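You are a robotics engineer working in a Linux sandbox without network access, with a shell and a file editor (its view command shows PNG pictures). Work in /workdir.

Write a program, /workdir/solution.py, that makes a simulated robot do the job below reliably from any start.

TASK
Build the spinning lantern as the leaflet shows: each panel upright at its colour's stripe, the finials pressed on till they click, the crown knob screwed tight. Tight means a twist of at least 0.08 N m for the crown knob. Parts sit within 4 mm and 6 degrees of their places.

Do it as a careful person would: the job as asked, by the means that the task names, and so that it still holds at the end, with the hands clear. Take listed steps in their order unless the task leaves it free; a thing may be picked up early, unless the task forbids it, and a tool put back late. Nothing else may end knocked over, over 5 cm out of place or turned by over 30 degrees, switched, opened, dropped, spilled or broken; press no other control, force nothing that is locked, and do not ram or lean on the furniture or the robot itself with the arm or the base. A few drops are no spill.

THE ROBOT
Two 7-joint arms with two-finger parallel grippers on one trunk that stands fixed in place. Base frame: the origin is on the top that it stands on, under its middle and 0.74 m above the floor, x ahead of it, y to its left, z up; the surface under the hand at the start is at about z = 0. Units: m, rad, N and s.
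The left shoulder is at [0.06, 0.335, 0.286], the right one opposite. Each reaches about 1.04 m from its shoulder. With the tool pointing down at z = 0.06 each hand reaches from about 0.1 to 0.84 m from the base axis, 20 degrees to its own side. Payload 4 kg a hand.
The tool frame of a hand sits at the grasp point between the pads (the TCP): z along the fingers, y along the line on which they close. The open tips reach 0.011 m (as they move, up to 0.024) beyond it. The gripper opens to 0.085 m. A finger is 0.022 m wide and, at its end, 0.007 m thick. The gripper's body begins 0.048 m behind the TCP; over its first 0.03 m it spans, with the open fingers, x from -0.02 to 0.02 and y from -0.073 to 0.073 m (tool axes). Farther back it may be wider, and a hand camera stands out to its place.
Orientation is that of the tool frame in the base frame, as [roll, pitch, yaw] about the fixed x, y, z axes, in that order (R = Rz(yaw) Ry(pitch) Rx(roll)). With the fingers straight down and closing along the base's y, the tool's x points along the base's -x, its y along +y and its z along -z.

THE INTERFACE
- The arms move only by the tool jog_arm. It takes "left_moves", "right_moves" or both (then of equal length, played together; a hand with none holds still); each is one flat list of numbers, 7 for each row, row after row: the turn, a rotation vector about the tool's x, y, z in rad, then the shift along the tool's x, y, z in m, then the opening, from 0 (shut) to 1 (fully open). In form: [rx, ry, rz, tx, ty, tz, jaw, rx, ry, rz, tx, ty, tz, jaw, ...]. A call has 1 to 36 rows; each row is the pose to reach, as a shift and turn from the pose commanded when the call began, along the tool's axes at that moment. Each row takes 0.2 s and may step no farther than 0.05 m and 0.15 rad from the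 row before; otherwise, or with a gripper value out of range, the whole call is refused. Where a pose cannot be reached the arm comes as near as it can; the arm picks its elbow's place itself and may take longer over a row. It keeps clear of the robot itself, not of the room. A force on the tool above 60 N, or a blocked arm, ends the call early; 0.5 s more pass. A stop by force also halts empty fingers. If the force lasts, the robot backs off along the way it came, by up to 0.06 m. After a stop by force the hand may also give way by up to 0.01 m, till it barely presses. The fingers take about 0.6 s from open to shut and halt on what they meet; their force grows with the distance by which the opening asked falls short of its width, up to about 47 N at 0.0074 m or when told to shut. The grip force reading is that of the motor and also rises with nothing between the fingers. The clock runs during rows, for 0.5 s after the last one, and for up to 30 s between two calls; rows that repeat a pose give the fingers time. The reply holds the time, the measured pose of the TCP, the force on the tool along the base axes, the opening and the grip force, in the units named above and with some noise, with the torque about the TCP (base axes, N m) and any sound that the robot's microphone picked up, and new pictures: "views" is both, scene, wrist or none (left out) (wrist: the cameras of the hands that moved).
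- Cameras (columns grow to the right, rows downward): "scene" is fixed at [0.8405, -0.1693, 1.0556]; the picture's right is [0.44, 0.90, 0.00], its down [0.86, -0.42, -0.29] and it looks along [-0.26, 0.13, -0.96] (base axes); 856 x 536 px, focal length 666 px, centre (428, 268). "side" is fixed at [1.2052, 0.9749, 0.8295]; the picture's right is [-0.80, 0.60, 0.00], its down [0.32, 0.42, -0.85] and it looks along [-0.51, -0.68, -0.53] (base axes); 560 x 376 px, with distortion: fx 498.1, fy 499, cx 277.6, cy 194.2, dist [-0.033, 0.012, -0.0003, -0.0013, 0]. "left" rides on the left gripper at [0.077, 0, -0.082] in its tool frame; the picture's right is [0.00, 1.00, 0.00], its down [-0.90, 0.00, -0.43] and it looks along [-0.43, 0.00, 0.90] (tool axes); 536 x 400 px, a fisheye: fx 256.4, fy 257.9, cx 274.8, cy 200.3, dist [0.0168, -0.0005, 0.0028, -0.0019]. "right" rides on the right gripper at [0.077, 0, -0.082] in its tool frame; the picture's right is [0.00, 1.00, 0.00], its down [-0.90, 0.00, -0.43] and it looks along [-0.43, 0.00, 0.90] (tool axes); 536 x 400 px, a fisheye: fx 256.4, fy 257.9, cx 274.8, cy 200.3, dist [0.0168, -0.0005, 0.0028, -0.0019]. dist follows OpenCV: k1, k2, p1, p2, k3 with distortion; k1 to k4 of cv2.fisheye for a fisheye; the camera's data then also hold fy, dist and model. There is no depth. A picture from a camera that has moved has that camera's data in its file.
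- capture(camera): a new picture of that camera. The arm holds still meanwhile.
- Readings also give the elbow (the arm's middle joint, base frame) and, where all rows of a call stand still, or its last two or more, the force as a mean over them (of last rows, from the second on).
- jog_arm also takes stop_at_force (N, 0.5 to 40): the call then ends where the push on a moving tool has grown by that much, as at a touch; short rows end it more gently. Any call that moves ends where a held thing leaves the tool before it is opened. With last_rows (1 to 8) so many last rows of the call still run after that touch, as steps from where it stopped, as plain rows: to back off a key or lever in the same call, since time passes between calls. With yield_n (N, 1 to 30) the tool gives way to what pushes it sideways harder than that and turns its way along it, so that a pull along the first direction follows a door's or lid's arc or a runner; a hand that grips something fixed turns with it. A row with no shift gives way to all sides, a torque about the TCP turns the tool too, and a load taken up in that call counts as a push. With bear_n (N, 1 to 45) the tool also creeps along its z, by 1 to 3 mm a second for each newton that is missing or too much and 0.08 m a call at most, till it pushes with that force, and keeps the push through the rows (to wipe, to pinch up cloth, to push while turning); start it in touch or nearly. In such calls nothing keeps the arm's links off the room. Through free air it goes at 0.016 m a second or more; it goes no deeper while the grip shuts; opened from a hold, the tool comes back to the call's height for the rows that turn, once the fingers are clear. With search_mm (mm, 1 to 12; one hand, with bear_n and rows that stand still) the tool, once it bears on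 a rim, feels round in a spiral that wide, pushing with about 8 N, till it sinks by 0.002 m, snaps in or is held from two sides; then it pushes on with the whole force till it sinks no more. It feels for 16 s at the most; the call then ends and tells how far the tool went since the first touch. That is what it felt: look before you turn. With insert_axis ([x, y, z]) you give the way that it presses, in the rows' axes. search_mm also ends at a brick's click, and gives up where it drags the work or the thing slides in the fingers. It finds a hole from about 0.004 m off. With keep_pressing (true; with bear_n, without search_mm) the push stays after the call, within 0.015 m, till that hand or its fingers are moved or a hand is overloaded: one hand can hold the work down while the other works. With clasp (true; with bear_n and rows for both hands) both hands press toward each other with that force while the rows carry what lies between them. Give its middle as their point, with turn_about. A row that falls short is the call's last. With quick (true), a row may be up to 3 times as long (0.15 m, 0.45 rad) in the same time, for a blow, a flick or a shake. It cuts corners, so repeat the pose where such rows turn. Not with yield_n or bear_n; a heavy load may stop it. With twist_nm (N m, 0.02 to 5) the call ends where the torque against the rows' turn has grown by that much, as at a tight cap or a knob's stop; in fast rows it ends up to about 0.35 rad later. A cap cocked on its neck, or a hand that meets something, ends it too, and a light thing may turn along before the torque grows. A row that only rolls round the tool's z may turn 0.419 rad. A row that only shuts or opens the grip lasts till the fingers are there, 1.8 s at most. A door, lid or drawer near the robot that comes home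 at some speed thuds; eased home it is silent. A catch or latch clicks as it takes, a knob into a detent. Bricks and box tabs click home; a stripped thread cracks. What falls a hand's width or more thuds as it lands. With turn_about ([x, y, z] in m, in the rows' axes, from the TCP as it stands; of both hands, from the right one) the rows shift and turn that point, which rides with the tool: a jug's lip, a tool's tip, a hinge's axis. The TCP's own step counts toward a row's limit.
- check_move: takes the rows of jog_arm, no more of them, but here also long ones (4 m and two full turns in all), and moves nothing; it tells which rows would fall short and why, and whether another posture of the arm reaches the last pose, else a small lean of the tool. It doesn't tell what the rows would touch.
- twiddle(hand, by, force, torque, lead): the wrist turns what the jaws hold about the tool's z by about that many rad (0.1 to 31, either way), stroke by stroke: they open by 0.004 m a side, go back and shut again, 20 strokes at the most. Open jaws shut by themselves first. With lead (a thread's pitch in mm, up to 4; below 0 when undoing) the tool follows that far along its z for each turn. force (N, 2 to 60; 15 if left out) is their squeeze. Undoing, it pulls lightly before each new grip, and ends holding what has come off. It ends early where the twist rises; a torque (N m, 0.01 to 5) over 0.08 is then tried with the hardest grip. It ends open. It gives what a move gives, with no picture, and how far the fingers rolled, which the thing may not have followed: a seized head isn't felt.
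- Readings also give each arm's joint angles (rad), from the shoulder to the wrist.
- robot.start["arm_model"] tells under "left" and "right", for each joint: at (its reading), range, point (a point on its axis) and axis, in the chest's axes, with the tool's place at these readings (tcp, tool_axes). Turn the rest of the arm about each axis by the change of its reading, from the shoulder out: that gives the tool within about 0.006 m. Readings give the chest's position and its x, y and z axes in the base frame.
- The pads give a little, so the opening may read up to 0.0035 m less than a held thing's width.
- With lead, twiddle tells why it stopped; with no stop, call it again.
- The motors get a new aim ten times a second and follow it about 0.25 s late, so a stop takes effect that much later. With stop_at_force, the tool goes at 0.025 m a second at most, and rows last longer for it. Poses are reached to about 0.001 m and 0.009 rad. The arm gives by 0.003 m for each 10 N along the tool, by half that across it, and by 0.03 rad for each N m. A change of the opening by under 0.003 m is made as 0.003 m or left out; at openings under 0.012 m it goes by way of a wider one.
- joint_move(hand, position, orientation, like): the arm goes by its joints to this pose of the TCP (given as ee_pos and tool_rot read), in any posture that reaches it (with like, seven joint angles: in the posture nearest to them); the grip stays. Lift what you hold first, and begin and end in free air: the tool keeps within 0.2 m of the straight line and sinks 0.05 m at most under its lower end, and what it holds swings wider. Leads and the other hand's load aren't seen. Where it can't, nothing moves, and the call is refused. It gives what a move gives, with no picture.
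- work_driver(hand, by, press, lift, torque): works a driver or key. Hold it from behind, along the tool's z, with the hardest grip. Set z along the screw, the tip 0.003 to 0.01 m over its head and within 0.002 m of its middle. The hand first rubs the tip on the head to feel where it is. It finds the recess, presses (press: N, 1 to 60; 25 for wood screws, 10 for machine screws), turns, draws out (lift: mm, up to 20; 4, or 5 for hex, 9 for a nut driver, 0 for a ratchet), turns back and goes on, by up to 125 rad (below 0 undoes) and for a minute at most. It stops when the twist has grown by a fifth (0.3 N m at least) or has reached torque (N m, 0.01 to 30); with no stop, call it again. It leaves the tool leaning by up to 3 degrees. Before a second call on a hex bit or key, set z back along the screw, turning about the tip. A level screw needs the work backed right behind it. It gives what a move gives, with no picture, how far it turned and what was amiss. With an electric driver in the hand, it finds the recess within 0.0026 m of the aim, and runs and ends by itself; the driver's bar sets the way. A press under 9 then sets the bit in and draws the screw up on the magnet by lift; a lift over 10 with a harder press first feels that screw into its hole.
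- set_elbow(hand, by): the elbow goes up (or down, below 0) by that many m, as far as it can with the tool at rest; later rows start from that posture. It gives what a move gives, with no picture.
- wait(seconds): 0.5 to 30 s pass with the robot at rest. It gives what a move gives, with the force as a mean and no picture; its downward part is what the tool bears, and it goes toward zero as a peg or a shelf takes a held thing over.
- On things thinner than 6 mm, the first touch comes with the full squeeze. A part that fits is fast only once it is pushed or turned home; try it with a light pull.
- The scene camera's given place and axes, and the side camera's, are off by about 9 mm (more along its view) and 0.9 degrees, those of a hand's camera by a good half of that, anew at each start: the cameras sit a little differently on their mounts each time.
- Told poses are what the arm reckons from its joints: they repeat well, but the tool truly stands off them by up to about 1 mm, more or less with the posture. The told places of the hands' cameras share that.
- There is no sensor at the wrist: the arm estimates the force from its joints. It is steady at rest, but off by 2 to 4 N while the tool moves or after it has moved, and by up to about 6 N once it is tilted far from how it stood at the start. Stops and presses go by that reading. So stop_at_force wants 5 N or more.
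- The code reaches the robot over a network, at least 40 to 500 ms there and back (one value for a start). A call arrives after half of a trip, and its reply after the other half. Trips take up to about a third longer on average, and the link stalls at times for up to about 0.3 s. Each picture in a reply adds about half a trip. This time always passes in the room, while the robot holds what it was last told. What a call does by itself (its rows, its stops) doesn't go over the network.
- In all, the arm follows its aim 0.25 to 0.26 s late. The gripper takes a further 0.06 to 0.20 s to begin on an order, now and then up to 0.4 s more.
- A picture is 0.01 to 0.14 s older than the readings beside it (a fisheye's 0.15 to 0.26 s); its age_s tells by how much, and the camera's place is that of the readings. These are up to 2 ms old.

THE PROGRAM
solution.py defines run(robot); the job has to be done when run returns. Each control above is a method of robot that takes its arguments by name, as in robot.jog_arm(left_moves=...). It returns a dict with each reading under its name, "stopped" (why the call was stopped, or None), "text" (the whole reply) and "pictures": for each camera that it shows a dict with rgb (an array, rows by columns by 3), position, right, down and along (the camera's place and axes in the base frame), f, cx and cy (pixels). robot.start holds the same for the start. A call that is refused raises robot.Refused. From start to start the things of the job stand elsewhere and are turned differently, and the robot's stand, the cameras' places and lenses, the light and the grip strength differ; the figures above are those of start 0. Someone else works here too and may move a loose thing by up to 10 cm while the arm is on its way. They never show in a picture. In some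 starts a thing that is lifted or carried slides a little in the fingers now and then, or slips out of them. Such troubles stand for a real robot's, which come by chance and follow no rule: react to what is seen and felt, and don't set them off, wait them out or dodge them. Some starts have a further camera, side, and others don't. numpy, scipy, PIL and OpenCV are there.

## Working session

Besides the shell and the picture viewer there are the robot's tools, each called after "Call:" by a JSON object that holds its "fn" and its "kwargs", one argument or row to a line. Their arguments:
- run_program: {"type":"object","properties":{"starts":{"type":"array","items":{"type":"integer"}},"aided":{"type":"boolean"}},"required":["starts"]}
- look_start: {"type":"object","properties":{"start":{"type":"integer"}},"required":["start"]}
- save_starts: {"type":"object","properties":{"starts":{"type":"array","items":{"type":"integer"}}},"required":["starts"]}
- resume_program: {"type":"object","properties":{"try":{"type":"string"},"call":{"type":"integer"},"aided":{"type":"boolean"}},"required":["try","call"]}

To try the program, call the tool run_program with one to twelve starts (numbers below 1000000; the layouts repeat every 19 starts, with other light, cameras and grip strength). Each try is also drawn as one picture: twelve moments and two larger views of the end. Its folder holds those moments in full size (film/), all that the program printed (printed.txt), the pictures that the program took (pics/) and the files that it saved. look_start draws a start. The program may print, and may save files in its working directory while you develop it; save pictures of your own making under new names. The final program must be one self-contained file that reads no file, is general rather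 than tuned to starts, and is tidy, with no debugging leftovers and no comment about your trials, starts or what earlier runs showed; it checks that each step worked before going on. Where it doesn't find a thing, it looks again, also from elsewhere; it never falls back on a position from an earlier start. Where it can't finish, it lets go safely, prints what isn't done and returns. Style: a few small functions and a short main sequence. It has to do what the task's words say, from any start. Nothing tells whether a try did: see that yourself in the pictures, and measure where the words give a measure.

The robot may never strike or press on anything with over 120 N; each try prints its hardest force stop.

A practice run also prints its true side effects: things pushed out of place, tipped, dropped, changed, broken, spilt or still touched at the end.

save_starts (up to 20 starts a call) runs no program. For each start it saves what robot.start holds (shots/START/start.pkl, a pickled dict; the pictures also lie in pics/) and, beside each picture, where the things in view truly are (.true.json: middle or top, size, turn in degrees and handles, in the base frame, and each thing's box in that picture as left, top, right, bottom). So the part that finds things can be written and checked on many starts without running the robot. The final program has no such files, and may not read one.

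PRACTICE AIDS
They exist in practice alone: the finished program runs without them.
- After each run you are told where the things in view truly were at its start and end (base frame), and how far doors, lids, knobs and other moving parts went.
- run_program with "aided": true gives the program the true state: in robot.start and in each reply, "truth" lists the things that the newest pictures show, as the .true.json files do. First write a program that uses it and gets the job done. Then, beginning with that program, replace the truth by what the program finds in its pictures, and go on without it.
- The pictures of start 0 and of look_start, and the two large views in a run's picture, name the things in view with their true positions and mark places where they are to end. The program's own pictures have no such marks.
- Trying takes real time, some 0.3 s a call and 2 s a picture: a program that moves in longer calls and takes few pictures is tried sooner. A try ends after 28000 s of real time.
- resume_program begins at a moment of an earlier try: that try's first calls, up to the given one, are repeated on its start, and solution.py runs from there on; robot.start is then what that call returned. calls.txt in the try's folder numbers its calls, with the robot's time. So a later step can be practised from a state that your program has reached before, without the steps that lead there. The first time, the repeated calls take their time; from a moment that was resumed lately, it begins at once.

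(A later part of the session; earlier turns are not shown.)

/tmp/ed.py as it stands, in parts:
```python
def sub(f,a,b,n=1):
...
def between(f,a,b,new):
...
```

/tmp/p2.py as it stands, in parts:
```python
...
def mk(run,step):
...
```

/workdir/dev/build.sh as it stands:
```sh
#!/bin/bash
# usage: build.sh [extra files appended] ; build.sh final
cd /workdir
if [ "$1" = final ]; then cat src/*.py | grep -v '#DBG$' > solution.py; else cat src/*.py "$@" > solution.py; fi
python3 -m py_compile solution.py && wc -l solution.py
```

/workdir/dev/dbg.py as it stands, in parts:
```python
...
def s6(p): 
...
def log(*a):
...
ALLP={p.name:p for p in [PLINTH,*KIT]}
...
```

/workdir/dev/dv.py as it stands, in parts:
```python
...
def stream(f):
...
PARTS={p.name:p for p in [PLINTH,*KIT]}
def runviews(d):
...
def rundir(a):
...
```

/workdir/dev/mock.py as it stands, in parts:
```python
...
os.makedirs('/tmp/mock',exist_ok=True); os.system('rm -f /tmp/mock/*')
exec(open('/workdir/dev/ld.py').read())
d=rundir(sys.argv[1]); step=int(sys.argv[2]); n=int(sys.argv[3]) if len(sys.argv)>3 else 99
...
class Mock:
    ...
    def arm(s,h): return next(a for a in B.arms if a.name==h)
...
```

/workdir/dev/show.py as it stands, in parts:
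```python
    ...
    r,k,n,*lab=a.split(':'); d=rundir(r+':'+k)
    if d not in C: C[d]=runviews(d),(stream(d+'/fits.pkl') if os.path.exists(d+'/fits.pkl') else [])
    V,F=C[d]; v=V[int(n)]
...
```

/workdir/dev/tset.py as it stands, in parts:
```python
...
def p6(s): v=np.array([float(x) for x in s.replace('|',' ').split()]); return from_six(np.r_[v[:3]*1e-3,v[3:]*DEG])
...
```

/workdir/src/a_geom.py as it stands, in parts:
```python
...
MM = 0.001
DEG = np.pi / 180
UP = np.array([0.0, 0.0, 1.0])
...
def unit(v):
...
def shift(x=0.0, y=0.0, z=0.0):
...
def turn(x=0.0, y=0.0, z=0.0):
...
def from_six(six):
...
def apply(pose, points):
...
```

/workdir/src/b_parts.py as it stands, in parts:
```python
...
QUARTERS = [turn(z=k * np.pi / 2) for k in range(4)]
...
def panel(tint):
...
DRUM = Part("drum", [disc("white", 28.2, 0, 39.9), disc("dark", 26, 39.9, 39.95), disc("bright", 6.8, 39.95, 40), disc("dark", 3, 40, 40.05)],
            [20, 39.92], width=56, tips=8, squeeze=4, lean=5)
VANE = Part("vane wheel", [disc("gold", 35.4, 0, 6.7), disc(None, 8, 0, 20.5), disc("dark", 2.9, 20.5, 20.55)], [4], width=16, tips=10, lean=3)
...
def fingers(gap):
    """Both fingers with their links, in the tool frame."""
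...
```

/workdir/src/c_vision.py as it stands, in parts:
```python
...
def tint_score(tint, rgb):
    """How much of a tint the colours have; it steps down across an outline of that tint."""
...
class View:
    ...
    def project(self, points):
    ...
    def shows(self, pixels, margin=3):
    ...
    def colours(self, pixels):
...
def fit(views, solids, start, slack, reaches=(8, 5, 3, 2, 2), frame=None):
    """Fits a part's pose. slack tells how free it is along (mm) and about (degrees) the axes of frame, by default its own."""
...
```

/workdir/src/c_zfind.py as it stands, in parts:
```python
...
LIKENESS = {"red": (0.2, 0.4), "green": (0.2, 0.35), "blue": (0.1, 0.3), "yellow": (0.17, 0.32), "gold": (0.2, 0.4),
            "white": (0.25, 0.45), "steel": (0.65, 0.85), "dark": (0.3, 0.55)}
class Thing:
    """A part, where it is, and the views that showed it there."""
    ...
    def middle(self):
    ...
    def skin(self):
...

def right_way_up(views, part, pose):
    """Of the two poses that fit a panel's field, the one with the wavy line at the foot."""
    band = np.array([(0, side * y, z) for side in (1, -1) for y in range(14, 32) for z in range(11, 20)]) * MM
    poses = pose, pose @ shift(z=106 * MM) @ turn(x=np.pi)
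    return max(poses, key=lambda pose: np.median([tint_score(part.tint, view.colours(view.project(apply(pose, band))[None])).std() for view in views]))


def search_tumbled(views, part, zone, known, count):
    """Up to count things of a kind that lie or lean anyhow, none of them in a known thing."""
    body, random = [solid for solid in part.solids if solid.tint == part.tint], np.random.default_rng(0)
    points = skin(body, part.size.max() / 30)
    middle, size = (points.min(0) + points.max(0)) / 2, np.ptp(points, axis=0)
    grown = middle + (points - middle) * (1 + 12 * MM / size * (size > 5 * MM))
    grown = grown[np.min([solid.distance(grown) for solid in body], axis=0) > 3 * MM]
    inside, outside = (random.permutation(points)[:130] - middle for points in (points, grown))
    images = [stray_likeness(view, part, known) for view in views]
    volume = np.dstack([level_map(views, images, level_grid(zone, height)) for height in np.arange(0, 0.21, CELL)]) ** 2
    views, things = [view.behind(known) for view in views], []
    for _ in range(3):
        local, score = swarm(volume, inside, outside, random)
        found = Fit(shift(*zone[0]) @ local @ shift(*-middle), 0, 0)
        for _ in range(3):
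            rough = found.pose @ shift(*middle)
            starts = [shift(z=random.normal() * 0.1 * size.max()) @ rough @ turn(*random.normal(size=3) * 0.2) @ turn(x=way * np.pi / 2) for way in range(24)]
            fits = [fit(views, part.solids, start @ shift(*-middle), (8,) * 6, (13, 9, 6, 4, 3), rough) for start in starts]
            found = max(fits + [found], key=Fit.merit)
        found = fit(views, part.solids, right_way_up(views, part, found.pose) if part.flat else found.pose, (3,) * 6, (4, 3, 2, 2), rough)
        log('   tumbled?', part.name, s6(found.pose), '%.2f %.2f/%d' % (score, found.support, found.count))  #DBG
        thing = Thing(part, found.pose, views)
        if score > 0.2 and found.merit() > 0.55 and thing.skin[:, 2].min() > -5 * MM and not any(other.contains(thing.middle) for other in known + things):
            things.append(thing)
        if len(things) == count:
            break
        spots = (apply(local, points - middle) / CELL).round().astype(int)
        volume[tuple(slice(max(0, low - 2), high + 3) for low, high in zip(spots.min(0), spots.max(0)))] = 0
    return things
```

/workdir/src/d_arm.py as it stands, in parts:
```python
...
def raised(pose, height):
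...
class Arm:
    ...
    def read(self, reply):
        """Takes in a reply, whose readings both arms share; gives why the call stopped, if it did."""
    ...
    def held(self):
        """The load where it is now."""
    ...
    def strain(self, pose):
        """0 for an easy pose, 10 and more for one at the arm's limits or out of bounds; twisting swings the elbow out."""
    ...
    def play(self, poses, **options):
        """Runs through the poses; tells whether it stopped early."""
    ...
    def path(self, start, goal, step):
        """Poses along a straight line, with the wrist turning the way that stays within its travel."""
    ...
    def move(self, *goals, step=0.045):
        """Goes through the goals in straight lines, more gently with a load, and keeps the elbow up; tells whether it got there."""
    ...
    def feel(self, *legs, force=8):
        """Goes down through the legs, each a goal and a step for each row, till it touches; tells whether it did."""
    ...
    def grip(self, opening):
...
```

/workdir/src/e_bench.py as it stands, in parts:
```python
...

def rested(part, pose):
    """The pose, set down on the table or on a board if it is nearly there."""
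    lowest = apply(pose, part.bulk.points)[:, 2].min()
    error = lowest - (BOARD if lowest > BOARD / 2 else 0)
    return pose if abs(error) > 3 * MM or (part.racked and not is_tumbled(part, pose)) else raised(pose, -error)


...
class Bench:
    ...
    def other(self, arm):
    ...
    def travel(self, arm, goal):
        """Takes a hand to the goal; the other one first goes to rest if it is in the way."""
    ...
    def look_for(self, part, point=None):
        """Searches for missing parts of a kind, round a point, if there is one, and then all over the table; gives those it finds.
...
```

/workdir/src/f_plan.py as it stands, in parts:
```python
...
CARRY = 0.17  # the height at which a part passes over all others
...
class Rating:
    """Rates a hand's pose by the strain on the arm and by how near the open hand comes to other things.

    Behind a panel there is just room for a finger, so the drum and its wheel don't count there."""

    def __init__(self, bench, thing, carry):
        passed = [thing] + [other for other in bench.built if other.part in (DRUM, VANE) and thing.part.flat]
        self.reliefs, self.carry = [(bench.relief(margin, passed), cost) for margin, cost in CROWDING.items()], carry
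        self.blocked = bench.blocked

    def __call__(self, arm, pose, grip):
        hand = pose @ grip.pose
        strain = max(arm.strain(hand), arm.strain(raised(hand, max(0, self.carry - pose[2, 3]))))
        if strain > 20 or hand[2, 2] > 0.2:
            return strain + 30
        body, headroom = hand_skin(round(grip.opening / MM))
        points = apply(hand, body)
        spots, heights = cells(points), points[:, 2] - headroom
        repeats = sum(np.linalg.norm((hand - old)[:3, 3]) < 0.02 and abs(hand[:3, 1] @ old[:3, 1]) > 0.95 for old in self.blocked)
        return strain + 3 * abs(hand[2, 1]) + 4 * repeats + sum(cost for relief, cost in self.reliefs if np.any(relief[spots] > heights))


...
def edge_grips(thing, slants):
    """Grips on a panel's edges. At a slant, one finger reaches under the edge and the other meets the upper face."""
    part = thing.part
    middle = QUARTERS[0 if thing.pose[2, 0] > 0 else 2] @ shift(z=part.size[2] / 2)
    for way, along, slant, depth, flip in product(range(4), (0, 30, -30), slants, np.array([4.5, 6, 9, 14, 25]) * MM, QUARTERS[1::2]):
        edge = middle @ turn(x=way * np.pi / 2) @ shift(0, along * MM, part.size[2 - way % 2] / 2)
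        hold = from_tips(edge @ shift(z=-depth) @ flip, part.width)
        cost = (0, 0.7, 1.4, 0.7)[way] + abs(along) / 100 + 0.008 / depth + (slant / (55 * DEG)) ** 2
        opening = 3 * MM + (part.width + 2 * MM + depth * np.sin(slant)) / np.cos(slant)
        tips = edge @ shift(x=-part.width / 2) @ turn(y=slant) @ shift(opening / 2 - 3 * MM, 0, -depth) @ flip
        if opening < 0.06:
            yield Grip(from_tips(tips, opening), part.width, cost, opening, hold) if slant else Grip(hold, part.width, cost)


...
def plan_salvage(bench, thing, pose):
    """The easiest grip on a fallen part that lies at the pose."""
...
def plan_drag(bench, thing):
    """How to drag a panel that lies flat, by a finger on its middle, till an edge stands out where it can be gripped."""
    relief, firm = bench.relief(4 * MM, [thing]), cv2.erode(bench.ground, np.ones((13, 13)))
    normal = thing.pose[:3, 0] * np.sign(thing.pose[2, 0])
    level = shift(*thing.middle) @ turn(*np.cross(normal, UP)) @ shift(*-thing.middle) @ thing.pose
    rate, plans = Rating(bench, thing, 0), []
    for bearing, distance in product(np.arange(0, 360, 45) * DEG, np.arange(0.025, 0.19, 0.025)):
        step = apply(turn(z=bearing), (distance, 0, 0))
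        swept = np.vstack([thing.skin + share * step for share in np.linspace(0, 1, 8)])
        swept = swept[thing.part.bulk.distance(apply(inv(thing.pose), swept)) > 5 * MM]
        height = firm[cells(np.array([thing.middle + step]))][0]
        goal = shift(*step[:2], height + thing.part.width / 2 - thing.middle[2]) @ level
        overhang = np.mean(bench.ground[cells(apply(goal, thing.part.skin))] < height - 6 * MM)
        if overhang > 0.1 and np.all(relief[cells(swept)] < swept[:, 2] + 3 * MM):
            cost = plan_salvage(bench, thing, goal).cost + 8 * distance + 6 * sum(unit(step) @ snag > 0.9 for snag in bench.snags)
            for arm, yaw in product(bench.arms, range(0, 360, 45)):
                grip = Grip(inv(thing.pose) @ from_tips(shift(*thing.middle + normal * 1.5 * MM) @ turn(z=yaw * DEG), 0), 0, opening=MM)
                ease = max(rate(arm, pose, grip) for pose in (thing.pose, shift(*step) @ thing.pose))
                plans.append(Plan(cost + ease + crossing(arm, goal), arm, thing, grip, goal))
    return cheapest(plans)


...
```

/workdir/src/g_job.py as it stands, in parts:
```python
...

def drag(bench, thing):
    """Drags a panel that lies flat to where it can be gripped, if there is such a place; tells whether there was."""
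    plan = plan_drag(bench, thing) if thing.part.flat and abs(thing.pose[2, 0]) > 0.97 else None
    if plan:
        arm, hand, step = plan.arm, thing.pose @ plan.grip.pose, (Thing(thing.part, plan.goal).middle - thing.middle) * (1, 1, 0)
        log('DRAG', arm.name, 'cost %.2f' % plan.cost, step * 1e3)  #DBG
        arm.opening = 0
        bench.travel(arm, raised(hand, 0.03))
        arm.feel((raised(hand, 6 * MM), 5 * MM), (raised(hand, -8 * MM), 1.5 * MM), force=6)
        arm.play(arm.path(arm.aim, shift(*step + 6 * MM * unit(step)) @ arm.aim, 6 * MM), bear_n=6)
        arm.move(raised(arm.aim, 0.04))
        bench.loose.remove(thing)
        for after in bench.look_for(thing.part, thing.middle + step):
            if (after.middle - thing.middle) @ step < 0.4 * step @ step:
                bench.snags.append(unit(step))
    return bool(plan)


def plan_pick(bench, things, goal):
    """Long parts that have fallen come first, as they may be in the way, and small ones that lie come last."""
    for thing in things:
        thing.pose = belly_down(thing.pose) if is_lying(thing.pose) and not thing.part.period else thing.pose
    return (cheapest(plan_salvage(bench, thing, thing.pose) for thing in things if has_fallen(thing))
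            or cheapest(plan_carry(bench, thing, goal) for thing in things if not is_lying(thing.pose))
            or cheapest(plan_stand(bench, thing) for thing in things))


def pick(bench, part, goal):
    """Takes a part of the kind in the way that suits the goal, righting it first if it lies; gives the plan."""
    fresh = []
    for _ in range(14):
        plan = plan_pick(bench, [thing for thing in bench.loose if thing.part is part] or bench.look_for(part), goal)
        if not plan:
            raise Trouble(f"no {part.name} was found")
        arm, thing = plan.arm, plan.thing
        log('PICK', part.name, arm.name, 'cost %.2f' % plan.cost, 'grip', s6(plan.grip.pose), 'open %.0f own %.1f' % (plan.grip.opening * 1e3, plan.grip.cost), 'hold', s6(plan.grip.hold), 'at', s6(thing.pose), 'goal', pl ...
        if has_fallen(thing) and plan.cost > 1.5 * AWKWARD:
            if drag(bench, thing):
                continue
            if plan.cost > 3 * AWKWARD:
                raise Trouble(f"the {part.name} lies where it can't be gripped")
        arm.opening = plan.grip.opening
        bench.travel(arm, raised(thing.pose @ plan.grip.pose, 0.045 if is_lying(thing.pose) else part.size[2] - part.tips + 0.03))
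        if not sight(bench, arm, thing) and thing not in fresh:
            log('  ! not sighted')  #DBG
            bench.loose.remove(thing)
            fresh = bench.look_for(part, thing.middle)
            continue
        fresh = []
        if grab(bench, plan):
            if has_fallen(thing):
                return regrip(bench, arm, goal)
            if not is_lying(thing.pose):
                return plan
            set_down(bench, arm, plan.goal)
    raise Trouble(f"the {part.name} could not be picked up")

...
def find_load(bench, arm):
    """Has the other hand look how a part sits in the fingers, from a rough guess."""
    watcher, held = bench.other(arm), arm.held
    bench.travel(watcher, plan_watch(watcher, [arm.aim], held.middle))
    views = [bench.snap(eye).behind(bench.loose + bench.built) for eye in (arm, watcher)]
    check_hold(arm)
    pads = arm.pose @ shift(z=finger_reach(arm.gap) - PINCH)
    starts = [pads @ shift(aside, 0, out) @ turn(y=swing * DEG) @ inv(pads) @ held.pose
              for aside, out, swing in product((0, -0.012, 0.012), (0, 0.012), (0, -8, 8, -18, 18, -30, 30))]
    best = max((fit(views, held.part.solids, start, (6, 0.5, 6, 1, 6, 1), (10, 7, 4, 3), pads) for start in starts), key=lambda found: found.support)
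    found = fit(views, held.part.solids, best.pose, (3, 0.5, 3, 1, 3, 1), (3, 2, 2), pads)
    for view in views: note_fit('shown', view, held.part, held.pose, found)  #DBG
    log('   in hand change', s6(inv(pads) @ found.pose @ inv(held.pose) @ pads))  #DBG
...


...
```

View /tmp/a.png

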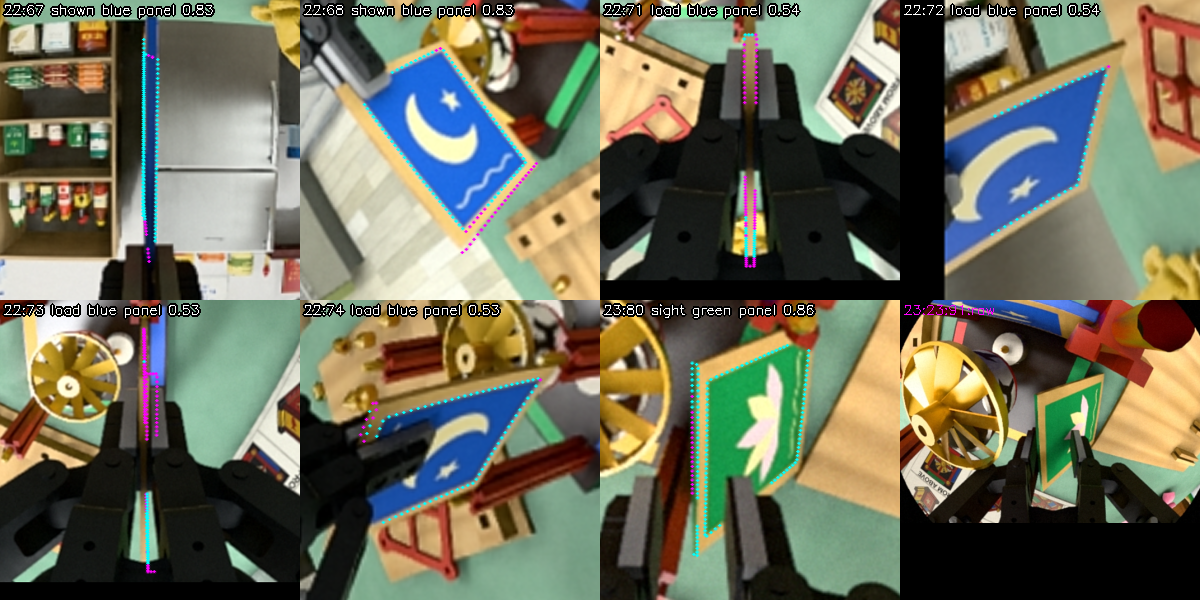

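```bash
cd /workdir; cat > /tmp/e7.py <<'E'
exec(open('/tmp/ed.py').read())
between('src/c_zfind.py',"def right_way_up(","def search_tumbled",'''def waviness(view, part, pose):
    """How much a view shows of the wavy line along a panel's foot, as a dip between two stretches of the panel's colour."""
    band = np.array([[(0, side * y, z) for z in range(9, 23)] for side in (1, -1) for y in range(12, 32)]) * MM
    pixels = view.project(apply(pose, band))
    scores = tint_score(part.tint, view.colours(pixels))
    field = np.minimum(scores[:, :3].max(1), scores[:, -3:].max(1))
    return np.mean((field - scores[:, 2:-2].min(1)).clip(0, 0.15) * (field > LIKENESS[part.tint][0]) * view.shows(pixels).all(1))


def right_way_up(views, part, pose):
    """Of the two poses that fit a panel's field, the one with the wavy line at the foot."""
    poses = [pose] + [pose @ shift(z=106 * MM) @ turn(x=np.pi)] * part.flat
    return max(poses, key=lambda pose: sum(waviness(view, part, pose) for view in views)) if part.flat else pose


''')
sub('src/c_zfind.py',"""    poses = [pose] + [pose @ shift(z=106 * MM) @ turn(x=np.pi)] * part.flat
    return max(poses, key=lambda pose: sum(waviness(view, part, pose) for view in views)) if part.flat else pose
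""","""    if not part.flat:
        return pose
    return max(pose, pose @ shift(z=106 * MM) @ turn(x=np.pi), key=lambda pose: sum(waviness(view, part, pose) for view in views))
""")
sub('src/c_zfind.py',"right_way_up(views, part, found.pose) if part.flat else found.pose,","right_way_up(views, part, found.pose),")
sub('src/g_job.py',"found = fit(views, held.part.solids, best.pose, (3, 0.5, 3, 1, 3, 1), (3, 2, 2), pads)","found = fit(views, held.part.solids, right_way_up(views[1:], held.part, best.pose), (3, 0.5, 3, 1, 3, 1), (3, 2, 2), pads)")
sub('src/f_plan.py','''    Behind a panel there is just room for a finger, so the drum and its wheel don't count there."""

    def __init__(self, bench, thing, carry):
        passed = [thing] + [other for other in bench.built if other.part in (DRUM, VANE) and thing.part.flat]''','''    carry is the height to which the thing is lifted; at CARRY it is on its way to its seat.
    Behind a panel's seat there is just room for a finger, so the drum and its wheel don't count there."""

    def __init__(self, bench, thing, carry):
        passed = [thing] + [other for other in bench.built if other.part in (DRUM, VANE) and thing.part.flat and carry == CARRY]''')
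sub('src/f_plan.py',"np.array([4.5, 6, 9, 14, 25]) * MM, QUARTERS[1::2]):","np.array([3.8, 6, 9, 14, 25]) * MM, QUARTERS[1::2]):")
sub('src/f_plan.py',"""        opening = 3 * MM + (part.width + 2 * MM + depth * np.sin(slant)) / np.cos(slant)
        tips = edge @ shift(x=-part.width / 2) @ turn(y=slant) @ shift(opening / 2 - 3 * MM, 0, -depth) @ flip
        if opening < 0.06:""","""        spare = min(depth / 2, 4 * MM)
        opening = spare + (part.width + 3 * MM + depth * np.sin(slant)) / np.cos(slant)
        tips = edge @ shift(x=-part.width / 2) @ turn(y=slant) @ shift(opening / 2 - spare, 0, -depth) @ flip
        if opening < 0.056:""")
sub('src/e_bench.py','''    """The pose, set down on the table or on a board if it is nearly there."""
''','''    """The pose, set down on the table or on a board if it is nearly there."""
    if part.flat and abs(pose[2, 0]) > np.cos(2.5 * DEG):
        pose = levelled(Thing(part, pose))
''')
sub('src/e_bench.py',"def rested(part, pose):",'''def levelled(panel):
    """The pose of a panel that lies nearly flat, made quite so."""
    normal = panel.pose[:3, 0] * np.sign(panel.pose[2, 0])
    return shift(*panel.middle) @ turn(*np.cross(normal, UP)) @ shift(*-panel.middle) @ panel.pose


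def rested(part, pose):''')
sub('src/f_plan.py',"""    normal = thing.pose[:3, 0] * np.sign(thing.pose[2, 0])
    level = shift(*thing.middle) @ turn(*np.cross(normal, UP)) @ shift(*-thing.middle) @ thing.pose
""","")
sub('src/f_plan.py',"thing.middle[2]) @ level\n","thing.middle[2]) @ levelled(thing)\n")
sub('src/f_plan.py',"shift(*thing.middle + normal * 1.5 * MM)","shift(*thing.middle + UP * thing.part.width / 2)")
E
python3 /tmp/e7.py; cat > /tmp/t9.py <<'E'
exec(open('/workdir/dev/ld.py').read())
flip=lambda p: p@shift(z=.106)@turn(x=np.pi)
R={}
for run in ['16:47','16:48','16:49','16:52','14:19','14:26','14:33']:
    d=rundir(run); V=runviews(d)
    for f in stream(d+'/fits.pkl'):
        part=PARTS[f['part']]
        if part.flat and f['label'] in('load','placed') and f['support']>.6:
            v=V[f['n']]; face=abs(unit(v.pose[:3,3]-apply(f['pose'],(0,0,.05)))@f['pose'][:3,0])
            if face>.3: R.setdefault(part.tint,[]).append((waviness(v,part,f['pose']),waviness(v,part,flip(f['pose']))))
for k,r in R.items():
    r=np.array(r)*1e3; print(k,len(r),'wrong',(r[:,0]<=r[:,1]).sum(),np.percentile(r[:,0],(0,10,50)).round(),np.percentile(r[:,1],(50,90,100)).round())
for run,part,p,ns in (('24:22','blue panel',[487.6,-67.0,92.5,89.7,-126.8,22.9],None),):
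    V=runviews(rundir(run)); ns=sorted(V)[:3]; p=from_six(np.array(p)*np.repeat([MM,DEG],3))
    print([(round(waviness(V[n],PARTS[part],p),3),round(waviness(V[n],PARTS[part],flip(p)),3)) for n in ns])
E
python3 /tmp/t9.py; grep -n "put back" -A32 runs/024_start22/log.txt | grep "view\|sighted" -B1 | head -8 | cut -c1-90
```

```text
blue 14 wrong 0 [  5.  26. 136.] [ 0.  0. 11.]
green 14 wrong 0 [ 23.  72. 150.] [0. 2. 7.]
yellow 15 wrong 0 [ 2.  4. 58.] [0. 1. 3.]
red 12 wrong 3 [  1.   1. 150.] [ 0.  6. 17.]
[(np.float32(0.0), np.float32(0.15)), (np.float32(0.0), np.float32(0.035)), (np.float32(0.0), np.float32(0.088))]
426-    r #358 ELBOW 0.36 -> 0.29 t 711.9 p [ 0.5742 -0.1447  0.1711] err [0.2 -0.8 0.8 | 
427-  view 127 right
428-  fit sight blue panel v127 sup 0.18/171 d [0.3 -1.9 0.1 | 0.0 0.0 3.1] at [580.0 -159
429-  ! not sighted
--
431-    r #361 play2  t 715.9 p [ 0.5197 -0.2093  0.2099] err [-0.3 -0.7 0.1 | 0.1 0.0 0.1
432-  view 128 right
433-    r #363 play6  t 718.0 p [ 0.52   -0.1095  0.2091] err [0.0 -0.5 0.9 | 0.1 -0.1 0.1
```

```bash
cd /workdir; grep " 71[0-9]\.[0-9] s" runs/024_start22/calls.txt | tr '\n' ';'; cat > /tmp/p6.py <<'E'
exec(open('/workdir/dev/tset.py').read())
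b=mk('24:22',9); part=ALLP['blue panel']; b.loose=[t for t in b.loose if t.part is not part]
for s in ('482.6 -205.2 10.3 | -20.8 88.9 20.4','608.0 -165.6 10.9 | -113.6 -27.2 -112.6'):
    t=Thing(part,rested(part,p6(s))); b.loose.append(t); t0=time.time()
    p=plan_salvage(b,t,t.pose); print('salv %.1f'%p.cost,p.arm.name,s6(p.grip.pose),p.grip.opening,p.grip.cost,t.middle)
    p=plan_drag(b,t); print('drag %.1f'%p.cost,Thing(part,p.goal).middle,time.time()-t0); q=plan_salvage(b,t,p.goal);  print('  salv %.1f'%q.cost,q.arm.name,s6(q.grip.pose),q.grip.opening,q.grip.cost, 'lowest',apply(p.goal@q.grip.pose,skin(fingers(q.grip.opening)))[:,2].min(), 'strain',q.arm.strain(p.goal@q.grip.pose))
    b.loose.remove(t)
E
python3 /tmp/p6.py
```

```text
365 710.7 s jog_arm;366 711.9 s set_elbow;367 712.0 s capture;368 714.9 s jog_arm;369 715.9 s jog_arm;370 716.0 s capture;371 718.0 s jog_arm;372 718.1 s capture;salv 21.9 right [-6.9 27.3 52.5 | 108.5 -32.2 108.5] 0.053513094848024564 2.0940495867768596 [ 0.525  -0.1843  0.0096]
drag 21.9 [ 0.65   -0.1843  0.0095] 2.462235450744629
  salv 20.9 right [-19.8 -53.9 82.5 | -108.5 -32.2 -108.5] 0.018767957615155394 4.179312744671597 lowest 0.0014939888373661295 strain 1.4545840888940336
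salv 14.3 right [19.8 53.9 82.5 | 25.9 -87.3 25.9] 0.018767957615155394 4.179312744671597 [ 0.6504 -0.1448  0.0096]
drag 20.1 [ 0.6681 -0.1625  0.0095] 3.0561673641204834
  salv 19.9 right [19.8 53.9 82.5 | 25.9 -87.3 25.9] 0.018767957615155394 4.179312744671597 lowest 0.001493988837366133 strain 10.913920435003982
```

```bash
cd /workdir; cat > /tmp/e8.py <<'E'
exec(open('/tmp/ed.py').read())
sub('src/g_job.py','''def drag(bench, thing):
    """Drags a panel that lies flat to where it can be gripped, if there is such a place; tells whether there was."""
    plan = plan_drag(bench, thing) if thing.part.flat and abs(thing.pose[2, 0]) > 0.97 else None
    if plan:
''','''def drag(bench, plan):
    """Drags a panel that lies flat as planned, and finds it again."""
    thing = plan.thing
    if plan:
''')
s=open('/workdir/src/g_job.py').read()
i=s.index("    thing = plan.thing\n    if plan:\n"); j=s.index("def plan_pick")
new='''    arm, thing = plan.arm, plan.thing
    hand, step = thing.pose @ plan.grip.pose, (Thing(thing.part, plan.goal).middle - thing.middle) * (1, 1, 0)
    log('DRAG', arm.name, 'cost %.2f' % plan.cost, step * 1e3)  #DBG
    arm.opening = 0
    bench.travel(arm, raised(hand, 0.03))
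    arm.feel((raised(hand, 6 * MM), 5 * MM), (raised(hand, -8 * MM), 1.5 * MM), force=6)
    arm.play(arm.path(arm.aim, shift(*step + 6 * MM * unit(step)) @ arm.aim, 6 * MM), bear_n=6)
    arm.move(raised(arm.aim, 0.04))
    bench.loose.remove(thing)
    for after in bench.look_for(thing.part, thing.middle + step):
        if (after.middle - thing.middle) @ step < 0.4 * step @ step:
            bench.snags.append(unit(step))


'''
open('/workdir/src/g_job.py','w').write(s[:i]+new+s[j:])
sub('src/g_job.py',"""            if drag(bench, thing):
                continue
""","""            dragging = plan_drag(bench, thing) if part.flat and abs(thing.pose[2, 0]) > 0.97 else None
            if dragging and dragging.cost < plan.cost - 1:
                drag(bench, dragging)
                continue
""")
E
python3 /tmp/e8.py; python3 dev/mock.py 16:50 8 3 2>&1 | tail -2; dev/build.sh dev/dbg.py; cp -r src dev/src_025
```

```text
   watch left [588. 304. 225.] strain 0.02 room 82 along 0.35 wrist y 0.43
green panel cpu 3.6 sim 36
1828 solution.py
```

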